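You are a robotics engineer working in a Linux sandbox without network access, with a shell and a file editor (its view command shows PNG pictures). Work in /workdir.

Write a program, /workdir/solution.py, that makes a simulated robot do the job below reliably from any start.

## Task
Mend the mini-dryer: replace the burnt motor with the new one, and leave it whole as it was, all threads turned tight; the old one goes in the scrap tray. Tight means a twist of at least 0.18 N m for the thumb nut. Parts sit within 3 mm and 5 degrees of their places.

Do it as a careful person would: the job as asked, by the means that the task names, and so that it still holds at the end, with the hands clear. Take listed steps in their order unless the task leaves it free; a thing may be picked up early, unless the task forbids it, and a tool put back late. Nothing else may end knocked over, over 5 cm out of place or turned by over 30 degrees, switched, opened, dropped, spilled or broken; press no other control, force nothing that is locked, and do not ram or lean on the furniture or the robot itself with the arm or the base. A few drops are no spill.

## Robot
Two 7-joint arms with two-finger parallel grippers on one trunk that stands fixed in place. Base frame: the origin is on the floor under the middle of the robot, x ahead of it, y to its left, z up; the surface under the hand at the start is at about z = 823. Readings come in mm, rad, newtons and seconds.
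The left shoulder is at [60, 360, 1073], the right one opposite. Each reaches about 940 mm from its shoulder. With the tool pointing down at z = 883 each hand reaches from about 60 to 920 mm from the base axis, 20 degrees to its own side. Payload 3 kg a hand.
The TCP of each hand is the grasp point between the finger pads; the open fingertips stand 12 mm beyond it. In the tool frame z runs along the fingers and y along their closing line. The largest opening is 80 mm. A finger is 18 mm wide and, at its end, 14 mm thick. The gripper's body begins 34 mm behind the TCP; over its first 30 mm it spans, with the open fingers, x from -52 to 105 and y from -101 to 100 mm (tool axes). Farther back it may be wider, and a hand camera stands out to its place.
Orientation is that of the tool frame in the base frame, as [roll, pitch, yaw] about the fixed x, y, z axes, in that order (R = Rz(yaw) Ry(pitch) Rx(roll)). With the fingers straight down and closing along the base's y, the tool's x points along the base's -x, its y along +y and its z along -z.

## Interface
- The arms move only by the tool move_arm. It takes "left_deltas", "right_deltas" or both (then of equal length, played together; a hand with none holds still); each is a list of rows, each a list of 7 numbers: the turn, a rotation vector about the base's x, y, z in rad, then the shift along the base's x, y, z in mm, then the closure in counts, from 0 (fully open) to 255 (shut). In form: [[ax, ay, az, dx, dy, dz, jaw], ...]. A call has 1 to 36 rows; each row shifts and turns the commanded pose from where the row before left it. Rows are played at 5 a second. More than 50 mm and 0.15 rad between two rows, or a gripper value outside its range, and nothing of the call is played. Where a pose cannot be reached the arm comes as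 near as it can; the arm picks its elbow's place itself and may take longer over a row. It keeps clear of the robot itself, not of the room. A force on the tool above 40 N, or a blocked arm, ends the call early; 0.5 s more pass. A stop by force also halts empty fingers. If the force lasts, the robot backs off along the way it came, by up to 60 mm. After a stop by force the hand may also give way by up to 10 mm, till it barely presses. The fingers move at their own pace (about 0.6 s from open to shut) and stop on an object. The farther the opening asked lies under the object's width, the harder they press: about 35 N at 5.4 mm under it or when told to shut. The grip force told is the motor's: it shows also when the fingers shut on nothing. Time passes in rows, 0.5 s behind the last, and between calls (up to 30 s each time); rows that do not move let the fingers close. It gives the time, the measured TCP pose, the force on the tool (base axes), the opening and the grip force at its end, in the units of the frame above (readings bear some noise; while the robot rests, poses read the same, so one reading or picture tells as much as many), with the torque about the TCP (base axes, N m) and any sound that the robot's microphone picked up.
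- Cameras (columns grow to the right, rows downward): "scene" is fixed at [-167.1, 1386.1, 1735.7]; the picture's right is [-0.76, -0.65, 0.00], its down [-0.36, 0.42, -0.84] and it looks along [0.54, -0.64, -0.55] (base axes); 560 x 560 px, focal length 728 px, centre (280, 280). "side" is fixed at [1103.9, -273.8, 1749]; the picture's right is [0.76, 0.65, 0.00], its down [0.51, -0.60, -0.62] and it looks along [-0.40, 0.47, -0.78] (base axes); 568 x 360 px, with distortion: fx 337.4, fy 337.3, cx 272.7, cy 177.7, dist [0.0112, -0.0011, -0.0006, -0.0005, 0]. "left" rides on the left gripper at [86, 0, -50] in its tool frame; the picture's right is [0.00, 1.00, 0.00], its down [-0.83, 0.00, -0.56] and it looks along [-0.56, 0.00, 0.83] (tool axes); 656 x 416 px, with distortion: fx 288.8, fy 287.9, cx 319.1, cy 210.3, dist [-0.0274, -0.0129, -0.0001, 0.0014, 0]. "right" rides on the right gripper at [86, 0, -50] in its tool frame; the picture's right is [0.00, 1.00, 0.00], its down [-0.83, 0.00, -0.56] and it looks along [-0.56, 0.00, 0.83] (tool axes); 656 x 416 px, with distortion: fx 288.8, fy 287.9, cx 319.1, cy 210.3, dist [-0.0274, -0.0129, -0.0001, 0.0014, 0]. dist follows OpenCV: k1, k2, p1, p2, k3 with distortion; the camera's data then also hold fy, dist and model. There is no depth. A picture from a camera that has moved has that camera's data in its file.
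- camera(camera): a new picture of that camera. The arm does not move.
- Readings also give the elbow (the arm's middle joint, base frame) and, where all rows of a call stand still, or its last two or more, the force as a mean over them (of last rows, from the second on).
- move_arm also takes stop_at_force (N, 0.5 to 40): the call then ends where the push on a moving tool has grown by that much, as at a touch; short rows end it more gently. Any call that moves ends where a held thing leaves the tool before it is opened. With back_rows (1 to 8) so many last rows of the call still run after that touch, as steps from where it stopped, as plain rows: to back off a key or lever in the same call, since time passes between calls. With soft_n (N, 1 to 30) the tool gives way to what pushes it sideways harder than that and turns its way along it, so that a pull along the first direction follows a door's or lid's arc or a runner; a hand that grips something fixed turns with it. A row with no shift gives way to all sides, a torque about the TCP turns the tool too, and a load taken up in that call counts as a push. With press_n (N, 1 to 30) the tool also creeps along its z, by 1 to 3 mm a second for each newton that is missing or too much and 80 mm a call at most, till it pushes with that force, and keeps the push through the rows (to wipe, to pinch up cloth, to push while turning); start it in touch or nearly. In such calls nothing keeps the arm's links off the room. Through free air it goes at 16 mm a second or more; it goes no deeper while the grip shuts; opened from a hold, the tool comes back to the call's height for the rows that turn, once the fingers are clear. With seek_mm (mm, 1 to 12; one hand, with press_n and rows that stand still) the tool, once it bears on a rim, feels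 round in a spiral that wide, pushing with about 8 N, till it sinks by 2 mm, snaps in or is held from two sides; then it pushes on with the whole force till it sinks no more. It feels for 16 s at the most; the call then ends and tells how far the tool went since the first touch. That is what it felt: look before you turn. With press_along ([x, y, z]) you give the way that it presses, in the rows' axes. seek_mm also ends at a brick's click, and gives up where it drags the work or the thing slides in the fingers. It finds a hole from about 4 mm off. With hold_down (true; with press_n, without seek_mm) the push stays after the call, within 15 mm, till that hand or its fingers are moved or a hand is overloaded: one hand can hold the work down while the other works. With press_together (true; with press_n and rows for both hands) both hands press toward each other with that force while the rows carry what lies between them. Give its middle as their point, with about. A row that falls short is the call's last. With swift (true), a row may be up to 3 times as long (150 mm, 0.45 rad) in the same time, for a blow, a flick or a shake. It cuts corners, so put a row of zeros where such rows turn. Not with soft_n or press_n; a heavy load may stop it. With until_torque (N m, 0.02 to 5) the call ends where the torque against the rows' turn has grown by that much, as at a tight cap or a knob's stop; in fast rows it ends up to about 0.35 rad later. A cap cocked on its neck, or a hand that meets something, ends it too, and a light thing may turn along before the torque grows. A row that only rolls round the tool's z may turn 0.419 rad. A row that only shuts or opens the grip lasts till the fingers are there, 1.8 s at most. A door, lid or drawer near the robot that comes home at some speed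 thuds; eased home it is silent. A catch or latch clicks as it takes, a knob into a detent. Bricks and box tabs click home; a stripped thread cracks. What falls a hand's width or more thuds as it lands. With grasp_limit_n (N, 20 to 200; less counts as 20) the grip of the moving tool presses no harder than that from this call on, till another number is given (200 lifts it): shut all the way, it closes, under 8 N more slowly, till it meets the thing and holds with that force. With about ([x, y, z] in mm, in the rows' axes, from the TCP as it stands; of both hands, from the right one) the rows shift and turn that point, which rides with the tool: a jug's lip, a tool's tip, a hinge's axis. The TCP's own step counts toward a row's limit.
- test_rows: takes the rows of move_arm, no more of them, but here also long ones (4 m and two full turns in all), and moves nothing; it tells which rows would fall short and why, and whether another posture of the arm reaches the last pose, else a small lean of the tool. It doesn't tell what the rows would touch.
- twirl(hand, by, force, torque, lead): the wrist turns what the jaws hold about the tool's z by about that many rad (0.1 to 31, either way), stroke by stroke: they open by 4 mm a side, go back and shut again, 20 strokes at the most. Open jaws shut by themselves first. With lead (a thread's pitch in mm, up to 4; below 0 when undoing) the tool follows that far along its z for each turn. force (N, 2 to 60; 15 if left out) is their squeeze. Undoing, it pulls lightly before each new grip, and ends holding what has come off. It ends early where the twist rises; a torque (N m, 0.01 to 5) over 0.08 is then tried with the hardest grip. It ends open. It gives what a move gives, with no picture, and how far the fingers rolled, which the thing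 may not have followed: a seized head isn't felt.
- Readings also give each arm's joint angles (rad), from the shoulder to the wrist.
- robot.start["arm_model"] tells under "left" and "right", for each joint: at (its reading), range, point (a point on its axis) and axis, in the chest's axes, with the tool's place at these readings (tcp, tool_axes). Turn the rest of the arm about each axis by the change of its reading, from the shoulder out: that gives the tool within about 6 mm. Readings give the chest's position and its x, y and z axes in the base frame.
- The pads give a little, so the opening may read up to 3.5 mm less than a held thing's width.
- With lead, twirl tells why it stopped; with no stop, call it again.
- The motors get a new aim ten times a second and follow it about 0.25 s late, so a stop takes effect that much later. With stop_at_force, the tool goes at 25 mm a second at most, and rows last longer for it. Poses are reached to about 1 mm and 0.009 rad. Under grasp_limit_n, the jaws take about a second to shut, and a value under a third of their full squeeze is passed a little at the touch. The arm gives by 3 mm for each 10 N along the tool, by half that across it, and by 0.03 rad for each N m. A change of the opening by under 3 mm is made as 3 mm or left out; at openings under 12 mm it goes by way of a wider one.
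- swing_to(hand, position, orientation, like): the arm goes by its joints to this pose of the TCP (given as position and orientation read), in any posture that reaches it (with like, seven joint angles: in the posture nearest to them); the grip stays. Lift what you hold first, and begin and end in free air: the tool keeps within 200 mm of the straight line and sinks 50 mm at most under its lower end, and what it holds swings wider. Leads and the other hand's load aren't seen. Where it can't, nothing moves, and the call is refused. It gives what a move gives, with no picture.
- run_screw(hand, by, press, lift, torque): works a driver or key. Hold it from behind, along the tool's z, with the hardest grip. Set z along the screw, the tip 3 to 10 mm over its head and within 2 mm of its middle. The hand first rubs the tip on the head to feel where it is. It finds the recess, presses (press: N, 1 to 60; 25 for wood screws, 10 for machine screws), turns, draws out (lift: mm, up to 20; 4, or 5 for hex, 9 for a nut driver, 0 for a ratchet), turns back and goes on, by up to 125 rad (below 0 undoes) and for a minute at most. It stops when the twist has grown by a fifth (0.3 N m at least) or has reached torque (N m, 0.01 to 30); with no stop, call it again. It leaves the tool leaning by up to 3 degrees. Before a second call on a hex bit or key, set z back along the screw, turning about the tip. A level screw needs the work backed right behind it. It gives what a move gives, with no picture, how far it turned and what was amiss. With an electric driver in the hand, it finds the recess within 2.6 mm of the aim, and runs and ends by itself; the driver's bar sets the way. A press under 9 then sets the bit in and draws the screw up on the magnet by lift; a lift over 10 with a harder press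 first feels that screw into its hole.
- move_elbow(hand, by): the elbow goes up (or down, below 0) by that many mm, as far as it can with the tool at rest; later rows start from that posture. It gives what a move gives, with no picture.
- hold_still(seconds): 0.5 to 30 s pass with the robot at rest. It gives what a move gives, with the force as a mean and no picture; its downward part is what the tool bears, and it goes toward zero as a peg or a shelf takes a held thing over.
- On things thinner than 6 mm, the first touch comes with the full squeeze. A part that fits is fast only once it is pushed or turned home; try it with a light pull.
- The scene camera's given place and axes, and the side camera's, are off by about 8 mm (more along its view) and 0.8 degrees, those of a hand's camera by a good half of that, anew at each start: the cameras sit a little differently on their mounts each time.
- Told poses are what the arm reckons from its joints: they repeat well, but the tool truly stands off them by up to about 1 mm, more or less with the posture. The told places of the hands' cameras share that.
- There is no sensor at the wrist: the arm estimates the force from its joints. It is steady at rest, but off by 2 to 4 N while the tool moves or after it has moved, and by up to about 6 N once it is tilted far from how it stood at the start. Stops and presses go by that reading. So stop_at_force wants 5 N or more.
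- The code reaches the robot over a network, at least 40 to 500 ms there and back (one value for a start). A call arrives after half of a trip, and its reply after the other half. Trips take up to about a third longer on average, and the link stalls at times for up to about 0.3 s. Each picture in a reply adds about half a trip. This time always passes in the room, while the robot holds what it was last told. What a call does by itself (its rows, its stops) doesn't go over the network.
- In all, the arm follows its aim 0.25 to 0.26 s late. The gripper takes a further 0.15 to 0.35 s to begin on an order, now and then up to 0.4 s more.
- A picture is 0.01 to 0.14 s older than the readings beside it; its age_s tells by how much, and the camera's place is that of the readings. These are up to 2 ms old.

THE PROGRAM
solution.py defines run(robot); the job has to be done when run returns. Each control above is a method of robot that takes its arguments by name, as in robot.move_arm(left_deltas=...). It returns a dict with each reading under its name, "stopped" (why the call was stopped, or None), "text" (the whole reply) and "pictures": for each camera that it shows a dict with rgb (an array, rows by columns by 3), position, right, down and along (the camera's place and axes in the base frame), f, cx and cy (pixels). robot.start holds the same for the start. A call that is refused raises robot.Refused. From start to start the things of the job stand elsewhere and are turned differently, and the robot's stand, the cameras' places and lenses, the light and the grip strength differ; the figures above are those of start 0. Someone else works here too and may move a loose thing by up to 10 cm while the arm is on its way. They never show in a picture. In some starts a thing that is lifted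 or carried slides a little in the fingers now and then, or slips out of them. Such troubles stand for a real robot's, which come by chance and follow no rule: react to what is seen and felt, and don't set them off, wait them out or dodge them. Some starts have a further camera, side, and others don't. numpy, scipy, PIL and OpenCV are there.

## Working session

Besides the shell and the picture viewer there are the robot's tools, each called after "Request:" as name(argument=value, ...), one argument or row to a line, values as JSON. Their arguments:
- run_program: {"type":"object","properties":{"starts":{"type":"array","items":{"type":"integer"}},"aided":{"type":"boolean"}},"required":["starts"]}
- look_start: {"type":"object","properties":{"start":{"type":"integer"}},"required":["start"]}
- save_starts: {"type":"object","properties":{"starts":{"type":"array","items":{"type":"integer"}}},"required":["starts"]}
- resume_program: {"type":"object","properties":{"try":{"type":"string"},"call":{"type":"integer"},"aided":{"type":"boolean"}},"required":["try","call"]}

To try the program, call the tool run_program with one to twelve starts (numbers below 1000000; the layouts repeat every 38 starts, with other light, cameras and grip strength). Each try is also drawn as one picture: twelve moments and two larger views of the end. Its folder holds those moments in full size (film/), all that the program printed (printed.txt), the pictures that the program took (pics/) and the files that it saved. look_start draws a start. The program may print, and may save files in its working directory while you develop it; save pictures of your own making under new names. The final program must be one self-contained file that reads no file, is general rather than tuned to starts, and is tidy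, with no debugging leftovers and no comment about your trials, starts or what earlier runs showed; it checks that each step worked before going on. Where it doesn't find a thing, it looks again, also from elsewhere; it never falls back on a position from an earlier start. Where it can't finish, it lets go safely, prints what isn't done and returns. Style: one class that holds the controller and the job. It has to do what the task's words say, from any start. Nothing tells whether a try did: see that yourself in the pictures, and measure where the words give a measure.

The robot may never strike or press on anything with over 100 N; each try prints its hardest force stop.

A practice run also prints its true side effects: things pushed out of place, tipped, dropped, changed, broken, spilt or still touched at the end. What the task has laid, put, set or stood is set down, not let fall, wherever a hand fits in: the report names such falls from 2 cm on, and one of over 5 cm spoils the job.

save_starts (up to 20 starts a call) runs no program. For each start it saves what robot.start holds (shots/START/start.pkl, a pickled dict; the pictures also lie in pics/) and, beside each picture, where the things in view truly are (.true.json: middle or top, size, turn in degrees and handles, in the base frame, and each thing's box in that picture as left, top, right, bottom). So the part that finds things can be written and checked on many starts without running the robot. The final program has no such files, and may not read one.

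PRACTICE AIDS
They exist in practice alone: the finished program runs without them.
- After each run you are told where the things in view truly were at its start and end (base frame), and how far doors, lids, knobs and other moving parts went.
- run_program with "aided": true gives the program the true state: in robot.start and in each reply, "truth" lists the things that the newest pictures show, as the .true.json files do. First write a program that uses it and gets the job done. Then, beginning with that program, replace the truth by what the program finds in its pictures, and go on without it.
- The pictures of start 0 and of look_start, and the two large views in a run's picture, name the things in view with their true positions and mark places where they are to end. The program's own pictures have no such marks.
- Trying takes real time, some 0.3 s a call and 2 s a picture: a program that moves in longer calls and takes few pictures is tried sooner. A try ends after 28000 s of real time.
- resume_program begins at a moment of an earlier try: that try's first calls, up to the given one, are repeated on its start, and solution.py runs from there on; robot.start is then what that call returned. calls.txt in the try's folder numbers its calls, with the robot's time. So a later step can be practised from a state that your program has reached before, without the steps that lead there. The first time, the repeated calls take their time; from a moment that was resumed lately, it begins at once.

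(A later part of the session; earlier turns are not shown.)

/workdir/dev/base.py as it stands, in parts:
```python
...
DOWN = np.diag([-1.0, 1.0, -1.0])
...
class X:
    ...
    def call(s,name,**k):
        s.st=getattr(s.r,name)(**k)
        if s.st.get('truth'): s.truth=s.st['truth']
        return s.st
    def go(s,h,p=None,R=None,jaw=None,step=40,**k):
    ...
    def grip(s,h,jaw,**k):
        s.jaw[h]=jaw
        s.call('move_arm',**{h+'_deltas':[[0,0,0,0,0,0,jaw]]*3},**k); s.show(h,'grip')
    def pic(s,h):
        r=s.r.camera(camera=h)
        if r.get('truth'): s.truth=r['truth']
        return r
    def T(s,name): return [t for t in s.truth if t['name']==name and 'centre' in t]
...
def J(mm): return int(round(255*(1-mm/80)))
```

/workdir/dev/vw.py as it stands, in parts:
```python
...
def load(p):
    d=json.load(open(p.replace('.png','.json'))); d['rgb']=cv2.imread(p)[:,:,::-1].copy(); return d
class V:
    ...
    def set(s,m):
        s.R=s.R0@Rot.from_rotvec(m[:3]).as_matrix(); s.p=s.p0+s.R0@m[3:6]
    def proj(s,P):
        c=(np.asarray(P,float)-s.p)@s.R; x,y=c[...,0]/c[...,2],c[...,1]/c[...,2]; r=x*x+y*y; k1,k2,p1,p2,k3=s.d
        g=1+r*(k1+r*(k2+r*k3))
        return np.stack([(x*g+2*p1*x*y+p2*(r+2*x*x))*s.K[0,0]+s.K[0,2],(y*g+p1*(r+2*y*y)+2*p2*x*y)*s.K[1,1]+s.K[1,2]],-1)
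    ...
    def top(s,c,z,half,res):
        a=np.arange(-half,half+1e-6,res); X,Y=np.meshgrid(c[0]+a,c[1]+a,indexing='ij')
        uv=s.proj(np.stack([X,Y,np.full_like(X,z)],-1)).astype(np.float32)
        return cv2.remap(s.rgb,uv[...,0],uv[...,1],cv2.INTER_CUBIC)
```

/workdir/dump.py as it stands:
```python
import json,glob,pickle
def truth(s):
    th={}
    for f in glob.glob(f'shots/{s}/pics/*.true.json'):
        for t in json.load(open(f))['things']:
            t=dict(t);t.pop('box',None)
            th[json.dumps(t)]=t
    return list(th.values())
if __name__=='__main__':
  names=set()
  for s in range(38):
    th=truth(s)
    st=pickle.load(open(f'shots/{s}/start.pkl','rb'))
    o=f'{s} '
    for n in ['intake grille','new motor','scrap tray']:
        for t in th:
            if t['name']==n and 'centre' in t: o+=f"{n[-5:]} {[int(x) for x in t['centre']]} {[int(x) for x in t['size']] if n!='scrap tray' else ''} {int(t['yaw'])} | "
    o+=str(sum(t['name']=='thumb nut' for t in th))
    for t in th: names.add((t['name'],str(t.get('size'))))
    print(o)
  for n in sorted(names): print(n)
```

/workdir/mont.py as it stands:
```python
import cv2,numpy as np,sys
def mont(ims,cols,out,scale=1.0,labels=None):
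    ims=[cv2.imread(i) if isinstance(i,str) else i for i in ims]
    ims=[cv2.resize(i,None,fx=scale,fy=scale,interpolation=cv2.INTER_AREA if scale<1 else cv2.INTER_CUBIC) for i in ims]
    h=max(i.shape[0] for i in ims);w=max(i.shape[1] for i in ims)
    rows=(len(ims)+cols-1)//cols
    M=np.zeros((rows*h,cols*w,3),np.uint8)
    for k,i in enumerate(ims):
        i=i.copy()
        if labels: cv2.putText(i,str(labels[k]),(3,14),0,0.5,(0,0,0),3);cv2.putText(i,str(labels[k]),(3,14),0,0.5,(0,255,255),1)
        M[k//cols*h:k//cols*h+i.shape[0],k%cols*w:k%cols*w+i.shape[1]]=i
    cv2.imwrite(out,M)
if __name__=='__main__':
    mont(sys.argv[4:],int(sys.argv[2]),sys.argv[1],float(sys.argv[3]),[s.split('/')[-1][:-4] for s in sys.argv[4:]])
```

View /tmp/a.png

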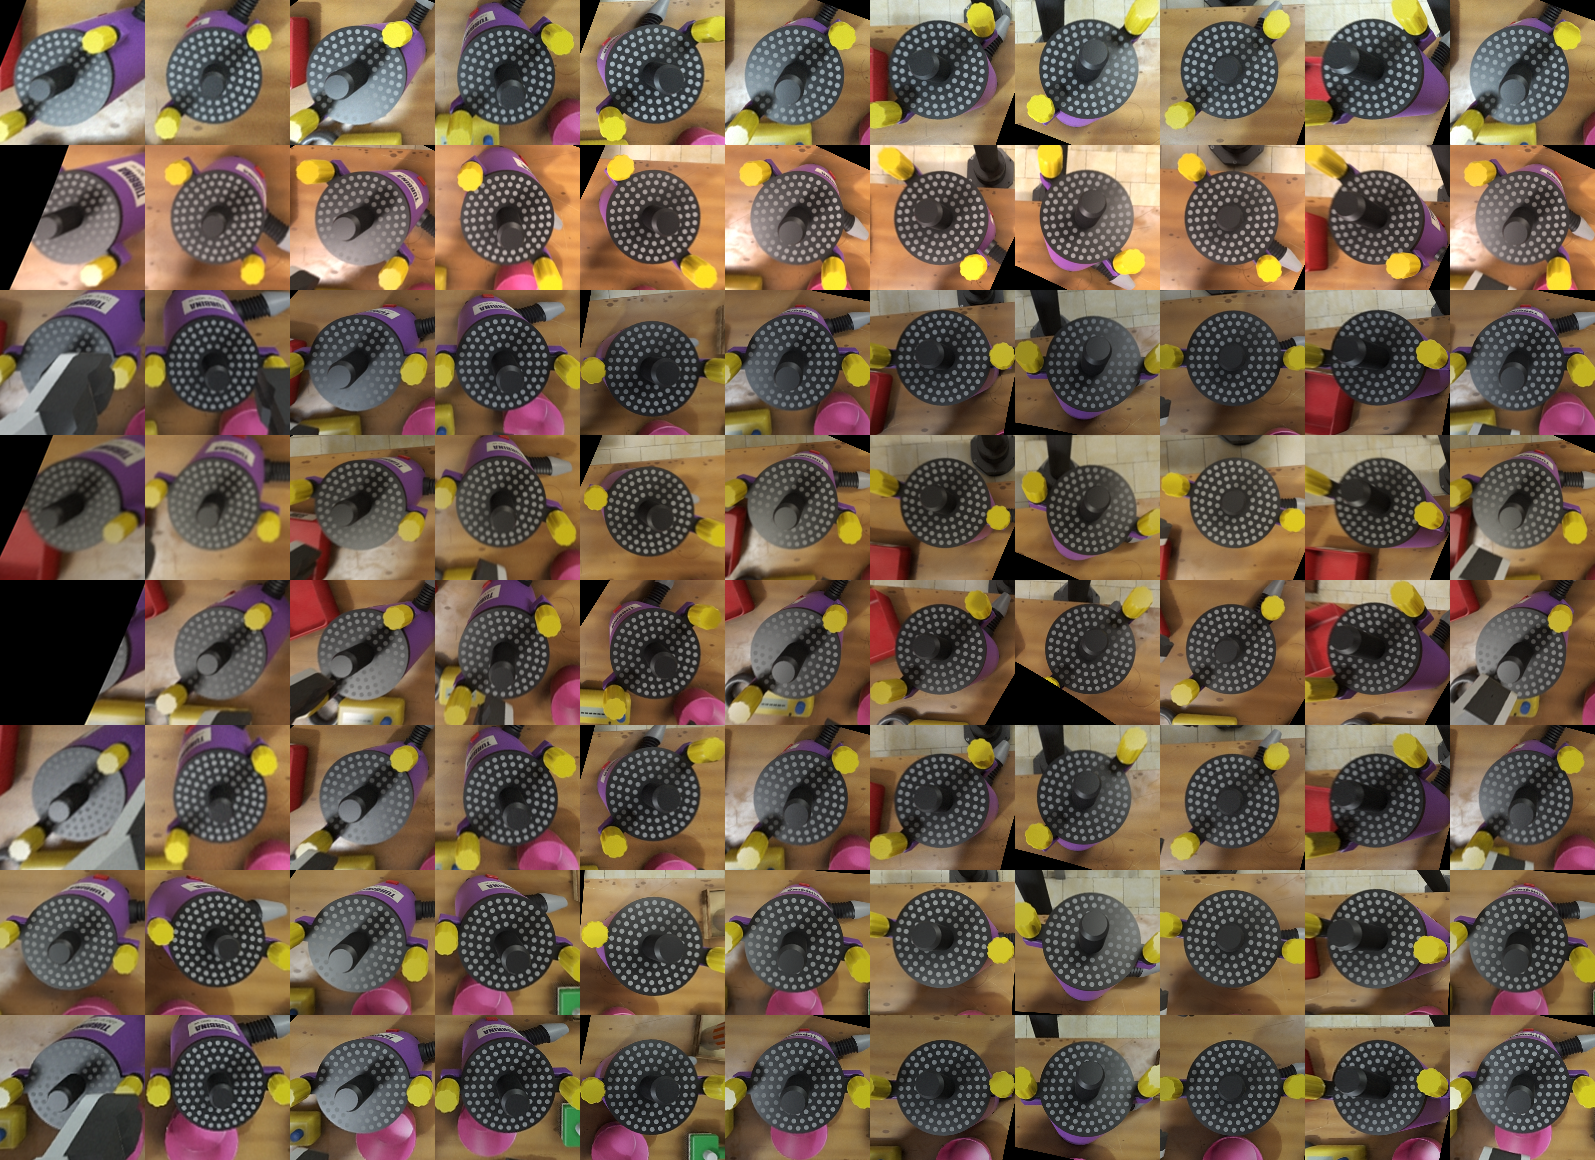

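View /tmp/b.png

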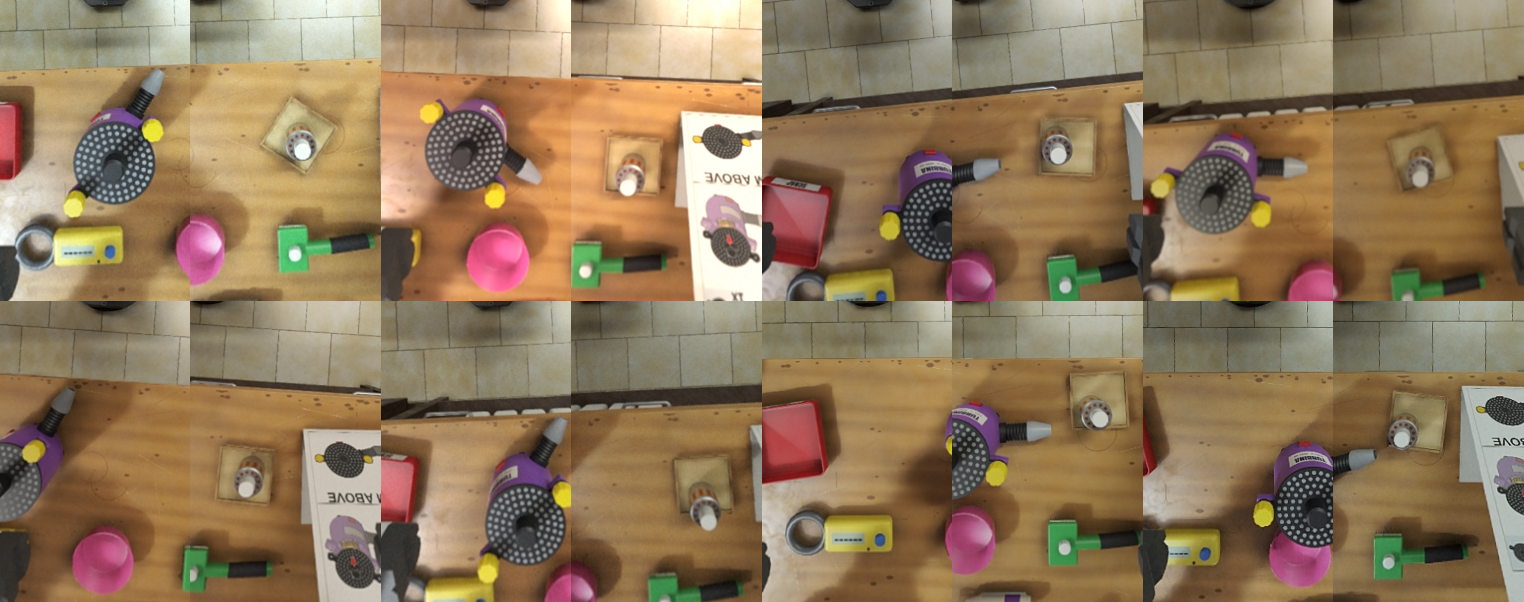

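```bash
cd /workdir; cat > /tmp/t.py <<'E'
import sys,glob; sys.path.insert(0,'dev'); sys.path.insert(0,'.')
from vw import *
from dump import truth
from scipy import ndimage as ni
from scipy.optimize import least_squares
np.set_printoptions(precision=2,suppress=True,linewidth=160)
def dots(v,c,z):
    res=.5; im=v.top(c,z,70,res).astype(np.float32).mean(2); l=np.log(im+10)
    d=ni.gaussian_filter(l,1.5/res)-ni.gaussian_filter(l,3/res)
    pk=np.argwhere((d==ni.maximum_filter(d,11))&(d>0.05)); o=[]
    for i,j in pk:
        if 0<i<280 and 0<j<280:
            o.append([i+.5*(d[i-1,j]-d[i+1,j])/(d[i-1,j]+d[i+1,j]-2*d[i,j]),j+.5*(d[i,j-1]-d[i,j+1])/(d[i,j-1]+d[i,j+1]-2*d[i,j])])
    return np.array(o)*res-70
for s in (0,4,13,15):
    g=[t for t in truth(s) if t['name']=='intake grille'][0]; c=g['centre']
    p=sorted(glob.glob(f'runs/009_start{s}/pics/*left.png'))[9]
    D=dots(V(load(p)),c,c[2]-8)
    best=max(((np.abs(np.exp(2j*np.pi*(r:=np.hypot(*(D-[a,b]).T))/pp)[(r<57)&(r>20)].sum()),a,b) for a in range(-12,13) for b in range(-12,13) for pp in (9.3,9.8,10.3)))
    D=D-best[1:]; r=np.hypot(*D.T); k=(r>48)&(r<57)
    f=least_squares(lambda q:np.hypot(*(D[k]-q[:2]).T)-q[2],[0,0,53],loss='cauchy',f_scale=.3).x; D=D-f[:2]; r=np.hypot(*D.T); a=np.arctan2(D[:,1],D[:,0])-np.radians(g['yaw'])
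    for lo,hi in((20,28),(29,38),(39,47.5),(48,57)):
        k=(r>lo)&(r<hi); n=max(range(8,40),key=lambda n:abs(np.exp(1j*n*a[k]).sum())); z=np.exp(1j*n*a[k]).mean()
        print(s,'r',np.median(r[k]).round(2),(np.median(r[k])/f[2]).round(4),'n',n,k.sum(),'ph',np.degrees(np.angle(z)/n).round(2),abs(z).round(2))
E
python3 /tmp/t.py
```

```text
0 r 23.96 0.4434 n 14 14 ph 0.25 1.0
0 r 34.28 0.6344 n 20 20 ph 0.23 1.0
0 r 44.62 0.8257 n 26 26 ph 0.26 1.0
0 r 54.05 1.0003 n 32 32 ph 0.27 1.0
4 r 23.37 0.4428 n 14 14 ph 0.46 1.0
4 r 33.5 0.6345 n 20 20 ph 0.47 1.0
4 r 43.6 0.8259 n 26 26 ph 0.47 1.0
4 r 52.78 0.9998 n 32 32 ph 0.46 1.0
13 r 23.97 0.4435 n 14 14 ph 0.66 0.99
13 r 34.32 0.6351 n 20 20 ph 0.64 0.99
13 r 44.65 0.8262 n 26 26 ph 0.64 0.99
13 r 54.05 1.0001 n 32 32 ph 0.63 0.99
15 r 23.54 0.4439 n 14 14 ph 0.85 0.99
15 r 33.65 0.6347 n 20 20 ph 0.85 1.0
15 r 43.78 0.8256 n 26 26 ph 0.85 1.0
15 r 53.02 0.9999 n 32 32 ph 0.84 1.0
```

```bash
cd /workdir; cat > /tmp/cal.py <<'E'
import sys,glob; sys.path.insert(0,'dev'); sys.path.insert(0,'.')
from vw import *
from dump import truth
from scipy import ndimage as ni
from scipy.optimize import least_squares
from scipy.spatial import cKDTree
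np.set_printoptions(precision=2,suppress=True,linewidth=200)
exec(open('/tmp/t.py').read().split('np.set_print')[1].split('\n',1)[1].split('for s in')[0])
PAT=np.array([[r*np.cos(2*np.pi*k/n),r*np.sin(2*np.pi*k/n),0] for r,n in((23,14),(33,20),(43,26),(52,32)) for k in range(n)])
Rz=lambda a:Rot.from_rotvec([0,0,a]).as_matrix()
def match(v,c,z,yaw):
    D=dots(v,c,z); T=cKDTree(D); P=(PAT@Rz(yaw).T)[:,:2]
    best=max((np.exp(-T.query(P*k+[a,b])[0]**2/4).sum(),a,b,k) for a in np.arange(-15,16,1.5) for b in np.arange(-15,16,1.5) for k in(.93,.965,1,1.035,1.07))
    Q=P*best[3]+best[1:3]; A=np.c_[P,np.ones(len(P))]
    for tol in(3,1.5,1):
        d,i=T.query(Q); k=d<tol; Q=A@np.linalg.lstsq(A[k],D[i[k]],rcond=None)[0]
    return PAT[k],v.proj(np.c_[D[i[k]]+c[:2],np.full(k.sum(),z)])
for s in (0,2,4,8,10,12,13,15):
    g=[t for t in truth(s) if t['name']=='intake grille'][0]; c=np.array(g['centre']); yaw=np.radians(g['yaw'])
    lg=json.load(open(glob.glob(f'runs/009_start{s}/**/log.json',recursive=True)[0]))['log']
    vs=[V(load(p)) for p in sorted(glob.glob(f'runs/009_start{s}/pics/*left.png'))[3:11]]
    if s==0:
        for v,l in zip(vs[:4],lg[2:]):
            R=Rot.from_euler('xyz',l['ori']).as_matrix(); print(R.T@(v.p0-l['pos']),(R.T@v.R0[:,2])*100)
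    ms=[match(v,c,c[2]-8,yaw) for v in vs]
    def res(q,fs):
        o=[]
        for i,(v,(P,uv)) in enumerate(zip(vs,ms)):
            e=q[12+6*i:18+6*i]
            v.set(q[:6]+e); o.append((v.proj(P*(1+q[10])@Rz(q[9]).T+q[6:9])+q[11]-uv).ravel()/.3); o.append(e/([.001]*3+[.3]*3))
        return np.concatenate(o+[[q[10]*fs,q[11]*1e3]])
    q0=np.r_[np.zeros(6),c-[0,0,8],yaw,0,0,np.zeros(48)]
    f0=least_squares(res,q0,args=(0,),loss='soft_l1',x_scale='jac')
    f=least_squares(res,q0,args=(1e5,),loss='soft_l1',x_scale='jac'); q=f.x
    print(s,[len(m[0]) for m in ms],'scale',(f0.x[10]*100).round(2),'rot',np.degrees(q[:3]),'t',q[3:6],'g',q[6:9]-c,np.degrees(q[9]-yaw).round(2),'px',(np.median(abs(f.fun))*.3).round(2),'nuis',q[12:].reshape(-1,6).std(0)*[1e3,1e3,1e3,1,1,1],'touch',(lg[-1]['pos'][2]-q[8]).round(2))
E
python3 /tmp/cal.py
```

```text
[ 85.92   0.1  -50.67] [-56.34   0.06  82.62]
[ 86.27  -0.48 -50.7 ] [-56.24  -0.16  82.69]
[ 86.34   0.64 -50.43] [-56.25  -0.05  82.68]
[ 85.99   0.54 -50.8 ] [-56.19   0.06  82.72]
0 [64, 84, 86, 80, 85, 83, 92, 77] scale 0.48 rot [0.19 0.21 0.28] t [ 0.34 -2.57  3.92] g [-0.47 -0.96 -6.16] 0.04 px 0.08 nuis [0.35 0.64 0.39 0.27 0.12 0.12] touch 36.46
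2 [65, 85, 86, 83, 87, 85, 92, 81] scale 0.02 rot [-0.25  0.23  0.04] t [-1.73 -0.93 -1.69] g [-0.05 -0.37 -6.55] 0.22 px 0.07 nuis [0.36 0.24 0.46 0.16 0.13 0.08] touch 36.95
4 [66, 84, 85, 83, 85, 82, 92, 76] scale -0.05 rot [-0.01 -0.03  0.13] t [ 6.67  0.43 -0.06] g [ 0.95  0.13 -5.56] 0.37 px 0.07 nuis [0.69 0.55 0.56 0.11 0.11 0.12] touch 37.16
8 [71, 85, 86, 74, 86, 83, 92, 77] scale 0.02 rot [-0.12 -0.04  0.24] t [ 6.64  1.51 -7.56] g [-0.14 -0.42 -6.42] 0.25 px 0.06 nuis [0.34 0.51 0.38 0.09 0.18 0.1 ] touch 81.32
10 [50, 83, 85, 59, 85, 88, 91, 78] scale -0.07 rot [ 0.02 -0.03 -0.29] t [ 1.04 -2.91 -9.31] g [-0.18 -0.   -6.94] 0.03 px 0.07 nuis [0.42 0.47 0.33 0.11 0.07 0.17] touch 81.64
12 [61, 84, 86, 81, 85, 87, 92, 78] scale 0.3 rot [-0.2  -0.18 -0.4 ] t [-3.49  0.66 -1.31] g [-0.07 -0.08 -5.78] -0.09 px 0.08 nuis [0.26 0.35 0.41 0.14 0.13 0.18] touch 80.38
13 [65, 84, 85, 85, 85, 80, 92, 78] scale 0.51 rot [-0.85 -0.62  0.45] t [ 6.18 -3.76  5.57] g [-0.09  0.52 -6.83] 0.17 px 0.07 nuis [0.62 0.88 0.82 0.23 0.09 0.2 ] touch 37.93
15 [64, 85, 85, 84, 86, 81, 92, 78] scale 0.28 rot [-0.55 -0.24  0.51] t [ 0.67 -0.02  2.  ] g [ 0.15 -0.2  -6.81] 0.32 px 0.07 nuis [0.46 0.34 0.56 0.13 0.21 0.17] touch 37.21
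```

```bash
cd /workdir
cat > /tmp/t2.py <<'E'
import sys,glob; sys.path.insert(0,'dev'); sys.path.insert(0,'.')
from vw import *
from mont import mont
m=np.r_[np.radians([.19,.21,.28]),.34,-2.57,3.92]
ims=[]
for p in ['runs/005_start0/pics/035_left.png','runs/005_start0/pics/037_left.png','runs/006_start0/pics/068_left.png','runs/006_start0/pics/079_left.png','runs/007_start0/pics/090_left.png']+sorted(glob.glob('runs/008_start0/pics/*png'))[2:3]:
    v=V(load(p),m); u=v.proj([657.7,164.3,947]).astype(int)
    c=cv2.resize(v.rgb[u[1]-40:u[1]+40,u[0]-40:u[0]+40,::-1],None,fx=6,fy=6,interpolation=cv2.INTER_CUBIC)
    for z in (940,953):
        for a in np.linspace(0,6.28,12):
            q=(v.proj([657.7+3*np.cos(a),164.3+3*np.sin(a),z])-u+40.5)*6; cv2.circle(c,tuple(q.astype(int)),1,(0,0,255),-1)
    ims.append(c)
mont(ims,3,'/tmp/a.png',.85)
E
python3 /tmp/t2.py
cat > dev/e2.py <<'E'
def run(robot):
    x=X(robot); L='left'; show=x.show; x.show=lambda *a:0
    def mz(): x.call('hold_still',seconds=1); return x.st['left_moment'][2]
    def yaw():
        x.pic(L); return [int(t['yaw']) for t in x.T('thumb nut')[:1]+x.T('dryer housing')]
    for i,a in enumerate([0.02,0.03,0.05,0.05,0.1,0.1,0.15,0.15,0.3,0.3,.3]):
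        x.grip(L,255); m0=mz()
        x.call('move_arm',left_deltas=[[0,0,-a/5,0,0,0,255]]*5); t=x.st['text']
        m1=mz(); x.grip(L,J(36)); m2=mz()
        print(a,m0,m1,m2,round(m1-m2,2),yaw(),[l for l in t.split('\n') if 'sound' in l or 'stop' in l or 'crack' in l])
E
cat dev/base.py dev/e2.py > solution.py; tail -1 runs/008_start0/calls.txt
```

```text
221 911.0 s camera
```

View /tmp/a.png

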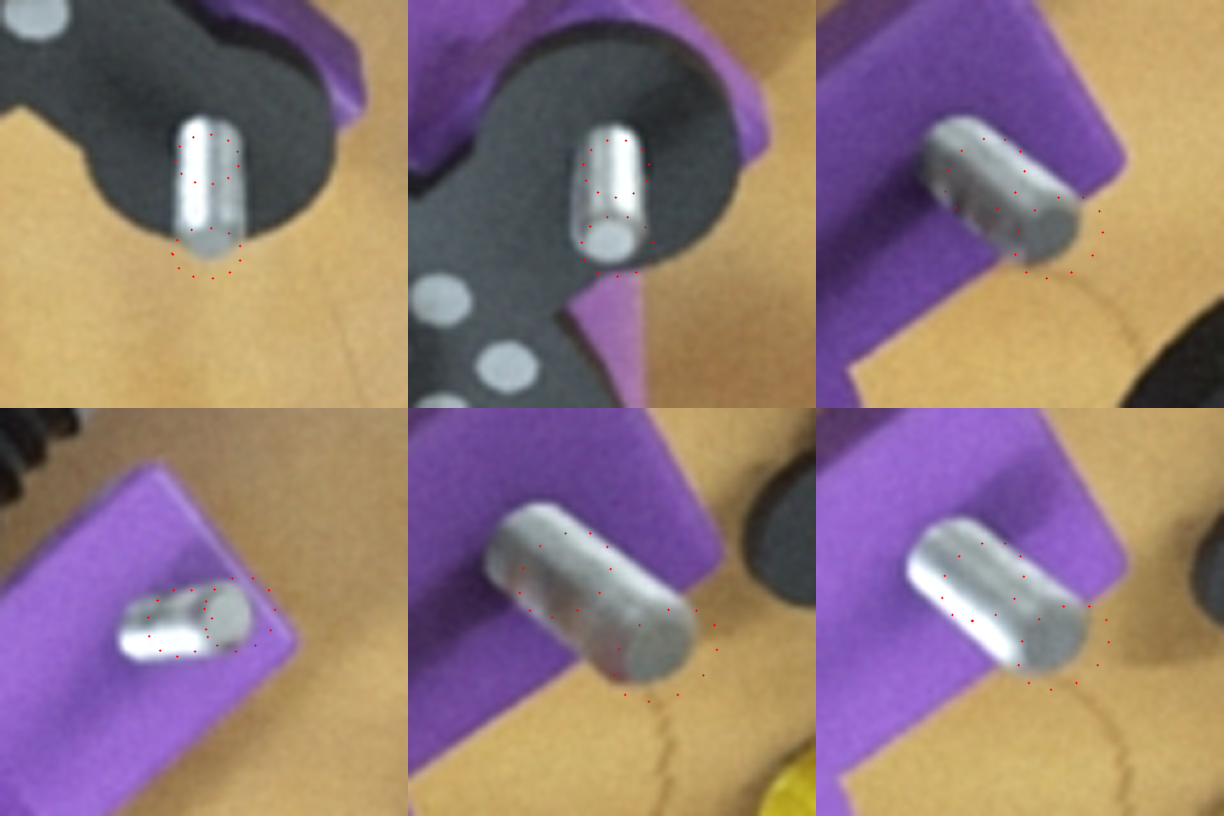

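Request:
resume_program(
  try="008_start0",
  call=221,
  aided=true,
)

```text
start 0: the program ran to its end; ended at 1056 s after 77 calls; force stops 0; side effects: none; picture: runs/010_start0/film.png
truly, at the start (base frame, mm): dryer housing middle [685.0, 132.0, 888.0], turned -47.0 degrees; new motor middle [703.0, 469.0, 867.0], turned -123.0 degrees; intake grille middle [709.0, 110.0, 946.0], turned -47.0 degrees; thumb nut middle [658.0, 164.0, 949.0], turned -47.0 degrees; thumb nut middle [759.0, 56.0, 949.0], turned -47.0 degrees; scrap tray top [709.0, -148.0, 827.0], turned -91.0 degrees; scrap tray middle [709.0, -148.0, 838.0], turned -91.0 degrees; magenta tub middle [755.0, -313.0, 900.0], turned -88.0 degrees; dog toothbrush middle [633.0, -423.0, 905.0], turned -101.0 degrees; clear jar middle [642.0, -427.0, 909.0], turned -98.0 degrees; spare part board middle [703.0, 469.0, 829.0], turned -123.0 degrees
truly, at the end (base frame, mm): dryer housing middle [684.0, 133.0, 888.0], turned -47.0 degrees; new motor middle [708.0, 110.0, 894.0], turned -130.0 degrees; air filter middle [811.0, 220.0, 834.0], turned -47.0 degrees; intake grille middle [641.0, 320.0, 841.0], turned -47.0 degrees; thumb nut middle [658.0, 165.0, 949.0], turned 2.0 degrees; thumb nut middle [790.0, 331.0, 832.0], turned -59.0 degrees; burnt motor middle [681.0, -119.0, 863.0], turned -54.0 degrees; scrap tray top [709.0, -148.0, 827.0], turned -91.0 degrees; chip reader button middle [911.0, 96.0, 853.0], slid to -0.0 (shut 0.0, open 4.0); bow dish middle [905.0, 274.0, 841.0], turned -88.0 degrees; chip reader middle [914.0, 15.0, 836.0], turned -88.0 degrees; dog toothbrush middle [633.0, -423.0, 905.0], turned -101.0 degrees; spare part board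 middle [703.0, 469.0, 829.0], turned -123.0 degrees; scrap tray middle [709.0, -148.0, 838.0], turned -91.0 degrees; ribbon drawer middle [793.0, 1.0, 688.0], slid to 0.0 (shut 0.0, open 328.0); clear jar middle [642.0, -427.0, 909.0], turned -98.0 degrees
truly, parts that move: chip reader button slides from 0 (shut) to 4 (open) mm: -0 at the start, -0 to -0 on the way, -0 at the end; ribbon drawer slides from 0 (shut) to 328 (open) mm: 0 at the start, 0 to 0 on the way, 0 at the end; slicker release button slides from 0 (shut) to 4 (open) mm: -0 at the start, -0 to -0 on the way, -0 at the end; comb drawer slides from 0 (shut) to 328 (open) mm: 0 at the start, 0 to 0 on the way, 0 at the end; nail grinder switch turns from 0 (shut) to 50 (open) degrees: -0 at the start, -0 to -0 on the way, -0 at the end
0.02 0.19 0.51 0.08 0.43 [2, -47] []
0.03 0.23 0.6 0.03 0.57 [2, -47] []
0.05 0.09 0.68 0.18 0.5 [2, -47] []
0.05 0.19 0.75 0.38 0.37 [2, -47] []
0.1 0.37 0.55 0.17 0.38 [2, -47] []
0.1 0.18 0.3 0.14 0.16 [2, -47] []
0.15 0.14 0.17 0.02 0.15 [2, -47] []
0.15 -0.01 0.63 0.16 0.47 [2, -47] []
0.3 0.16 0.48 0.11 0.37 [2, -47] []
0.3 0.09 0.24 0.09 0.15 [2, -47] []
0.3 0.08 0.55 0.11 0.44 [2, -47] []
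```

```bash
cd /workdir
cat > /tmp/t2.py <<'E'
import sys,glob; sys.path.insert(0,'dev'); sys.path.insert(0,'.')
from vw import *
from dump import truth
np.set_printoptions(precision=2,suppress=True,linewidth=200)
def uv(c): l=np.log(c+4.); return np.stack([l[...,0]-l[...,1],l[...,1]-l[...,2],l.mean(-1)],-1)
def wood(v,T):
    c=uv(v.top([780,150],T,300,6)[25:75].reshape(-1,3)); c=c[(c[:,0]>.08)&(c[:,1]>.3)&(c[:,0]<.7)]
    m=np.median(c,0)
    for i in range(6): m=c[np.hypot(*(c[:,:2]-m[:2]).T)<.12].mean(0)
    return m
for s in (0,2,4,15):
    T=[t for t in truth(s) if t['name']=='dryer housing'][0]['foot_top_z'][0]
    w=np.array([wood(V(load(p)),T) for p in sorted(glob.glob(f'runs/009_start{s}/pics/*left.png'))]); print(s,w.mean(0),w.std(0))
S={k:[] for k in('wood','nut','tray','purple','tub','board')}
for s in range(38):
    T=[t for t in truth(s) if t['name']=='dryer housing'][0]['foot_top_z'][0]
    for h in('left','right'):
        v=V(load(f'shots/{s}/pics/000_{h}.png')); w=wood(v,T); S['wood'].append(w); C=uv(cv2.GaussianBlur(v.rgb,(0,0),1))-w
        for t in json.load(open(f'shots/{s}/pics/000_{h}.true.json'))['things']:
            k={'thumb nut':'nut','scrap tray':'tray','dryer housing':'purple','magenta tub':'tub','spare part board':'board'}.get(t['name'])
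            if k and 'box' in t and min(t['box'])>0 and t['box'][2]<656 and t['box'][3]<305:
                a,b,c,d=t['box']; P=C[b:d,a:c].reshape(-1,3)
                P=P[{'nut':(P[:,0]<-.1)&(P[:,1]>0),'tray':P[:,0]>.3,'tub':P[:,0]>.3,'purple':P[:,1]<-1,'board':(P[:,0]<-.05)&(P[:,1]>-.4)}[k]]
                if len(P)>10: S[k].append(np.median(P,0))
for k,a in S.items(): print(k,len(a),*np.percentile(a,[0,10,50,90,100],axis=0))
E
python3 /tmp/t2.py
```

```text
0 [0.21 0.43 4.81] [0.01 0.04 0.1 ]
2 [0.39 0.5  4.83] [0.01 0.04 0.08]
4 [0.28 0.43 4.51] [0.01 0.02 0.1 ]
15 [0.23 0.45 4.56] [0.01 0.02 0.07]
wood 76 [0.21 0.42 4.24] [0.27 0.47 4.4 ] [0.31 0.5  4.56] [0.35 0.55 4.78] [0.45 0.57 4.95]
nut 99 [-0.24  0.19 -0.76] [-0.2   0.42 -0.14] [-0.17  0.81  0.04] [-0.14  1.03  0.19] [-0.11  1.07  0.28]
tray 42 [ 0.58 -0.57 -1.16] [ 0.63 -0.54 -0.78] [ 0.75 -0.52 -0.19] [ 0.95 -0.49 -0.06] [ 1.07 -0.46  0.1 ]
purple 56 [ 0.16 -1.21 -0.47] [ 0.19 -1.17 -0.36] [ 0.23 -1.12 -0.19] [ 0.27 -1.09 -0.07] [ 0.3  -1.06 -0.03]
tub 14 [ 0.7  -1.74 -0.41] [ 0.84 -1.65 -0.36] [ 1.15 -1.45 -0.2 ] [ 1.41 -1.23  0.04] [ 1.46 -1.18  0.19]
board 26 [-0.16 -0.17  0.11] [-0.15 -0.14  0.12] [-0.14 -0.12  0.18] [-0.13 -0.11  0.25] [-0.11 -0.1   0.36]
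```

```bash
cd /workdir; cat > dev/e2.py <<'E'
def run(robot):
    x=X(robot); L='left'; x.show=lambda *a:0
    g=np.array(x.T('intake grille')[0]['centre']); log=[]
    x.go('right',[450,-420,1200])
    x.go(L,g+[0,0,45],DOWN); cmd=np.zeros(3)
    for d in ([0,0,0],[0,.4,0],[0,.4,0],[0,.4,0],[0,-.4,0],[0,-.4,0],[.5,0,0],[.5,0,0],[-.5,0,0],[0,0,20],[0,0,-10],[0,0,-10],[0,45,0],[0,-45,0]):
        x.call('move_arm',left_deltas=[[0,0,0,*d,0]]); cmd=cmd+d; a=x.st['left_position']
        x.call('hold_still',seconds=1); b=x.st['left_position']
        r=x.pic(L); log.append(dict(cmd=cmd.tolist(),a=a,b=b,ori=x.st['left_orientation']))
    print([k for k in r if k!='truth'])
    json.dump(log,open('log.json','w'))
E
cat dev/base.py dev/e2.py > solution.py
```

```text
(no output)
```

Request:
run_program(
  starts=[4],
  aided=true,
)

```text
start 4: the program ran to its end; ended at 52 s after 44 calls; force stops 0; side effects: none; picture: runs/011_start4/film.png
truly, at the start (base frame, mm): dryer housing middle [792.0, 238.0, 893.0], turned -91.0 degrees; new motor middle [713.0, 462.0, 872.0], turned -103.0 degrees; intake grille middle [793.0, 206.0, 952.0], turned -91.0 degrees; thumb nut middle [794.0, 280.0, 955.0], turned -91.0 degrees; thumb nut middle [793.0, 132.0, 955.0], turned -91.0 degrees; scrap tray top [866.0, -61.0, 832.0], turned -101.0 degrees; spare part board middle [728.0, 485.0, 834.0], turned -92.0 degrees
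truly, at the end (base frame, mm): dryer housing middle [792.0, 238.0, 893.0], turned -91.0 degrees; new motor middle [713.0, 462.0, 872.0], turned -103.0 degrees; intake grille middle [793.0, 206.0, 952.0], turned -91.0 degrees; thumb nut middle [794.0, 280.0, 955.0], turned -91.0 degrees; thumb nut middle [793.0, 132.0, 955.0], turned -91.0 degrees; scrap tray top [866.0, -61.0, 832.0], turned -101.0 degrees; bow dish middle [981.0, 292.0, 846.0], turned -84.0 degrees; chip reader button middle [999.0, 114.0, 859.0], slid to -0.0 (shut 0.0, open 4.0); chip reader middle [1007.0, 33.0, 841.0], turned -84.0 degrees; scrap tray middle [866.0, -61.0, 843.0], turned -101.0 degrees; spare part board middle [728.0, 485.0, 834.0], turned -92.0 degrees; slicker release button middle [973.0, 477.0, 861.0], slid to -0.0 (shut 0.0, open 4.0); ribbon drawer middle [887.0, 12.0, 694.0], slid to 0.0 (shut 0.0, open 328.0); slicker brush middle [967.0, 537.0, 844.0], turned -84.0 degrees; nail grinder switch middle [1116.0, 353.0, 870.0], turned to -0.0 degrees (shut 0.0, open 50.0); comb drawer middle [845.0, 433.0, 694.0], slid to 0.0 (shut 0.0, open 328.0)
truly, parts that move: chip reader button slides from 0 (shut) to 4 (open) mm: -0 at the start, -0 to -0 on the way, -0 at the end; slicker release button slides from 0 (shut) to 4 (open) mm: -0 at the start, -0 to -0 on the way, -0 at the end; ribbon drawer slides from 0 (shut) to 328 (open) mm: 0 at the start, 0 to 0 on the way, 0 at the end; comb drawer slides from 0 (shut) to 328 (open) mm: 0 at the start, 0 to 0 on the way, 0 at the end; nail grinder switch turns from 0 (shut) to 50 (open) degrees: -0 at the start, -0 to -0 on the way, -0 at the end
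['stopped', 'text', 'taken', 'pictures']
```

```bash
cd /workdir; cat > /tmp/t2.py <<'E'
exec(open('/tmp/cal.py').read().split('for s in (0,2')[0])
d=sorted(glob.glob('runs/*_start4'))[-1]; lg=json.load(open(glob.glob(d+'/**/log.json',recursive=True)[0]))
g=[t for t in truth(4) if t['name']=='intake grille'][0]; c=np.array(g['centre'])+[.95,.13,-5.56]; yaw=np.radians(g['yaw']+.37)
m=np.r_[np.radians([-.01,-.03,.13]),6.67,.43,-.06]; o=None
for l,p in zip(lg,sorted(glob.glob(d+'/pics/*left.png'))[1:]):
    v=V(load(p),m); P,uv=match(v,c,c[2],yaw)
    e=least_squares(lambda q:(v.proj(P@Rz(yaw).T+c-q)-uv).ravel(),np.zeros(3),loss='soft_l1',f_scale=.3).x
    t=v.p0+v.R0@[0,99.6,89.9]
    if o is None: o=(np.array(l['b']),t,e)
    print(np.array(l['cmd']),'read-cmd',l['a']-o[0]-l['cmd'],l['b']-o[0]-l['cmd'],'cam',t-o[1]-l['cmd'],'true',t-o[1]+e-o[2]-l['cmd'])
E
python3 /tmp/t2.py
```

```text
[0. 0. 0.] read-cmd [ 0.  -0.1 -0.1] [0. 0. 0.] cam [0. 0. 0.] true [0. 0. 0.]
[0.  0.4 0. ] read-cmd [ 0.  -0.4  0. ] [ 0.  -0.4  0. ] cam [ 0.1 -0.4  0. ] true [ 0.   -0.38 -0.  ]
[0.  0.8 0. ] read-cmd [0.7 0.1 0. ] [0.6 0.  0. ] cam [0.68 0.23 0.04] true [0.51 0.03 0.03]
[0.  1.2 0. ] read-cmd [-0.3  0.3 -0.2] [-0.4  0.2 -0.2] cam [-0.01  0.3  -0.03] true [-0.36  0.16 -0.01]
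[0.  0.8 0. ] read-cmd [-0.4  0.6 -0.2] [-0.4  0.6 -0.2] cam [-0.02  0.69 -0.04] true [-0.36  0.54 -0.03]
[0.  0.4 0. ] read-cmd [-0.4  0.   0.1] [-0.2  0.1  0.2] cam [-0.31  0.26  0.25] true [-0.32 -0.11  0.22]
[0.5 0.4 0. ] read-cmd [0.8 0.2 0.3] [0.6 0.2 0.1] cam [0.88 0.41 0.16] true [0.51 0.24 0.21]
[1.  0.4 0. ] read-cmd [0.1 0.2 0.1] [0.1 0.2 0.1] cam [0.38 0.4  0.16] true [0.02 0.25 0.22]
[0.5 0.4 0. ] read-cmd [0.6 0.2 0.1] [0.6 0.2 0.1] cam [0.88 0.41 0.16] true [0.5  0.24 0.23]
[ 0.5  0.4 20. ] read-cmd [ 0.7  0.1 -0.5] [ 0.6  0.2 -0.1] cam [0.8  0.6  0.12] true [0.46 0.31 0.05]
[ 0.5  0.4 10. ] read-cmd [ 0.2  0.1 -0.2] [ 0.2  0.1 -0.2] cam [0.49 0.44 0.25] true [0.25 0.24 0.21]
[0.5 0.4 0. ] read-cmd [0.2 0.1 0.3] [0.3 0.1 0.3] cam [0.59 0.41 0.55] true [0.4  0.13 0.41]
[ 0.5 45.4  0. ] read-cmd [-0.7 -0.6  0.3] [-0.3 -0.1  0.3] cam [0.19 0.29 0.25] true [ 0.08 -0.02  0.35]
[0.5 0.4 0. ] read-cmd [ 0.2  1.2 -0.4] [-0.4 -0.3  0. ] cam [-0.21  0.16  0.07] true [-0.43  0.01  0.04]
```

```bash
cd /workdir
cat > /tmp/t2.py <<'E'
import sys,glob; sys.path.insert(0,'dev'); sys.path.insert(0,'.')
from vw import *
from mont import mont
from scipy import ndimage as ni
from scipy.optimize import minimize
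np.set_printoptions(precision=2,suppress=True,linewidth=200)
m=np.r_[np.radians([.19,.21,.28]),.34,-2.57,3.92]
def prep(p):
    v=V(load(p),m); l=np.log(v.rgb.astype(np.float32)+12)
    gx=ni.gaussian_filter(l,(.8,.8,0),order=(0,1,0)); gy=ni.gaussian_filter(l,(.8,.8,0),order=(1,0,0))
    v.J=np.stack([(gx*gx).sum(2),(gx*gy).sum(2),(gy*gy).sum(2)],-1); return v
def ring(v,c,r,z,near=False):
    a=np.linspace(0,2*np.pi,90,endpoint=False)
    if near: a=np.arctan2(v.p[1]-c[1],v.p[0]-c[0])+np.linspace(-1.2,1.2,90)
    r=np.asarray(r,float).reshape(-1,1);z=np.asarray(z,float).reshape(-1,1)
    f=lambda a:v.proj(np.stack([c[0]+r*np.cos(a),c[1]+r*np.sin(a),z+0*a],-1))
    u=f(a); t=f(a+.01)-u; t/=np.linalg.norm(t,axis=-1,keepdims=True); u=u.astype(np.float32)
    J=cv2.remap(v.J,u[...,0],u[...,1],cv2.INTER_LINEAR); al=J[...,0]*t[...,0]**2+2*J[...,1]*t[...,0]*t[...,1]+J[...,2]*t[...,1]**2; tot=J[...,0]+J[...,2]
    return ((np.sqrt(abs(tot-al))-np.sqrt(abs(al)))/(np.sqrt(tot)+.15)).mean(1)
def scan(name,ps,c,z0,rr,zz,near=False,n=6):
    vs=[prep(p) for p in ps]; R,Z=np.meshgrid(np.arange(*rr,.25),np.arange(*zz,.25),indexing='ij')
    def S(c): return np.mean([ring(v,c,R,Z+z0,near) for v in vs],0).reshape(R.shape)
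    s=S(c); i=np.unravel_index(s.argmax(),s.shape)
    q=minimize(lambda q:-np.mean([ring(v,c+q[:2],R[i]+q[2],Z[i]+z0+q[3],near) for v in vs]),np.zeros(4),method='Nelder-Mead',options=dict(initial_simplex=np.r_[np.zeros((1,4)),np.eye(4)*.7])).x
    if not near: c=c+q[:2]
    s=S(c); pk=np.argwhere(s==ni.maximum_filter(s,7)); pk=sorted(pk,key=lambda i:-s[tuple(i)])[:n]
    print(name,c,[(float(R[tuple(i)]),float(Z[tuple(i)]),round(float(s[tuple(i)]),2)) for i in pk]); return c
P=lambda r,*n:[f'runs/00{r}_start0/pics/{k:03d}_left.png' for k in n]
c=np.array([708,110.])
scan('rim',P(6,77,79)+P(7,124,126,90),c,823,(48,64),(104,118))
scan('filter',P(6,77,79)+P(7,88),c,908,(10,32),(16,26))
scan('burnt',P(7,98,100,104),c,858,(8,29),(44,76))
scan('seat',P(7,124,126,111),c,823,(22,40),(30,62))
c=scan('new',P(3,22,24,27),np.array([703,469.]),831,(8,29),(44,76),n=8)
scan('new near',P(3,22,24),c,831,(22,29),(-3,52),True,8)
scan('stud',P(6,77,79)+P(7,124,126,90),np.array([657.3,164]),823,(1,5),(126,133))
scan('stud2',P(6,77,79)+P(7,124,126),np.array([758.3,56]),823,(1,5),(126,133))
scan('nut',P(3,9,11,13,16),np.array([658.,164]),940,(10,16),(15,22))
E
python3 /tmp/t2.py
```

```text
rim [708.06 109.45] [(54.75, 111.5, 0.56), (59.25, 111.25, 0.38), (56.0, 115.75, 0.28), (58.25, 107.25, 0.27), (53.0, 104.25, 0.16), (50.0, 104.0, 0.07)]
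filter [708.05 109.79] [(29.25, 21.5, 0.74), (13.75, 21.5, 0.72), (11.0, 21.5, 0.48), (20.0, 25.5, 0.11), (17.5, 25.75, 0.1), (22.5, 16.5, 0.07)]
burnt [707.96 109.23] [(26.5, 47.25, 0.5), (13.0, 69.5, 0.47), (11.25, 71.75, 0.43), (13.0, 49.5, 0.25), (13.25, 54.5, 0.14), (27.75, 62.0, 0.14)]
seat [708.21 109.52] [(27.0, 44.25, 0.41), (25.75, 47.5, 0.37), (22.5, 41.75, 0.29), (34.0, 46.0, 0.26), (27.5, 32.5, 0.25), (24.25, 30.75, 0.22)]
new [702.21 468.61] [(13.0, 70.0, 0.45), (26.5, 47.5, 0.37), (24.25, 50.0, 0.3), (12.5, 75.75, 0.29), (12.75, 74.0, 0.27), (13.0, 49.5, 0.23), (25.25, 53.75, 0.2), (13.25, 60.0, 0.18)]
new near [702.21 468.61] [(26.25, 47.25, 0.51), (24.25, 50.0, 0.47), (22.0, 45.0, 0.36), (27.75, 51.5, 0.31), (23.0, 40.5, 0.3), (25.5, -0.75, 0.27), (26.5, 25.25, 0.27), (28.75, 2.5, 0.14)]
stud [657.56 164.05] [(2.0, 129.25, 0.28)]
stud2 [758.06  55.27] [(1.75, 129.75, 0.26), (3.25, 127.5, 0.01), (1.0, 126.0, -0.04)]
nut [658.14 162.41] [(14.25, 15.5, 0.33)]
```

```bash
cd /workdir
cat > /tmp/t3.py <<'E'
exec(open('/tmp/t2.py').read().split("c=np.array([708")[0])
def tone(p,c,r,z,near=False):
    v=V(load(p),m); a=np.linspace(0,6.28,60)
    if near: a=np.arctan2(v.p[1]-c[1],v.p[0]-c[0])+np.linspace(-1,1,60)
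    u=v.proj(np.stack([c[0]+r*np.cos(a),c[1]+r*np.sin(a),z+0*a],-1)).round().astype(int); l=np.log(v.rgb[u[:,1].clip(0,415),u[:,0]]+4.)
    t=np.c_[l[:,0]-l[:,1]-.21,l[:,1]-l[:,2]-.46,l.mean(1)-4.8]; return np.percentile(t,[15,85],axis=0).T.ravel()
for n,ps,c,r,z in [('filter',P(6,77,79)+P(7,88),[708,110],21,930),('filter',P(7,126,100),[811,220],21,845),('newboss',P(3,22,24,27)+P(6,75),[702,468.6],6,903),('newdots',P(3,22,27)+P(6,75)+['runs/009_start0/pics/006_left.png'],[702,468.6],19.5,881),('burntboss',P(7,98,100)+P(6,75),[708,109.5],6,930),('burnttop',P(7,98,100),[708,109.5],19.5,908),('rim',P(7,98,100)+P(6,75),[708,109.5],57,934.5)]:
    for p in ps:
        try: print(n,tone(p,c,r,z))
        except Exception as e: print(e)
print('fside',tone(P(7,126)[0],[811,220],29,834,True),tone(P(7,88)[0],[708,110],29,920,True))
print('nside',tone(P(3,22)[0],[702,468.6],26,866,True))
ims=[]
for p,c in [('runs/005_start0/pics/037_left.png',(318,350)),('runs/003_start0/pics/018_left.png',(418,178)),('runs/003_start0/pics/011_left.png',(315,215))]:
    ims.append(cv2.imread(p)[c[1]-55:c[1]+55,c[0]-55:c[0]+55])
mont(ims,3,'/tmp/a.png',3.5)
E
python3 /tmp/t3.py
```

```text
filter [-0.03 -0.01  0.3   0.37  0.33  0.37]
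filter [-0.03 -0.01  0.33  0.37  0.29  0.32]
filter [0.   0.04 0.22 0.29 0.12 0.27]
filter [ 0.05  0.1   0.1   0.46 -0.02  0.11]
filter [ 0.03  0.09 -0.04  0.45 -0.13  0.21]
newboss [-0.26 -0.25 -0.45 -0.43  0.62  0.64]
newboss [-0.26 -0.24 -0.45 -0.42  0.48  0.51]
newboss [-0.26 -0.24 -0.45 -0.44  0.66  0.68]
newboss [-0.26 -0.24 -0.45 -0.43  0.66  0.68]
newdots [-0.25  0.35 -0.45  0.24 -0.61  0.63]
newdots [-0.26  0.37 -0.47  0.38 -0.72  0.23]
newdots [-0.24  0.22 -0.45 -0.1  -0.57  0.67]
newdots [-0.24  0.01 -0.44 -0.28 -0.43  0.68]
burntboss [-0.25 -0.22 -0.48 -0.46 -0.32 -0.21]
burntboss [-0.24 -0.21 -0.47 -0.44 -0.28 -0.21]
burntboss [-0.31 -0.28 -0.52 -0.5   0.39  0.44]
burnttop [-0.26 -0.13 -0.5  -0.41 -1.03 -0.28]
burnttop [-0.25 -0.13 -0.52 -0.41 -0.92 -0.29]
rim [-0.1   0.15 -1.13 -0.77  0.23  0.49]
rim [ 0.01  0.16 -1.14 -0.96  0.32  0.47]
rim [-0.26 -0.08 -0.54 -0.23 -0.13  0.76]
fside [ 0.18  0.5  -0.23  0.52 -1.11 -0.17] [ 0.16  0.33  0.14  0.27 -1.47 -0.32]
nside [-0.13  0.37 -0.14  0.32 -0.52  0.13]
```

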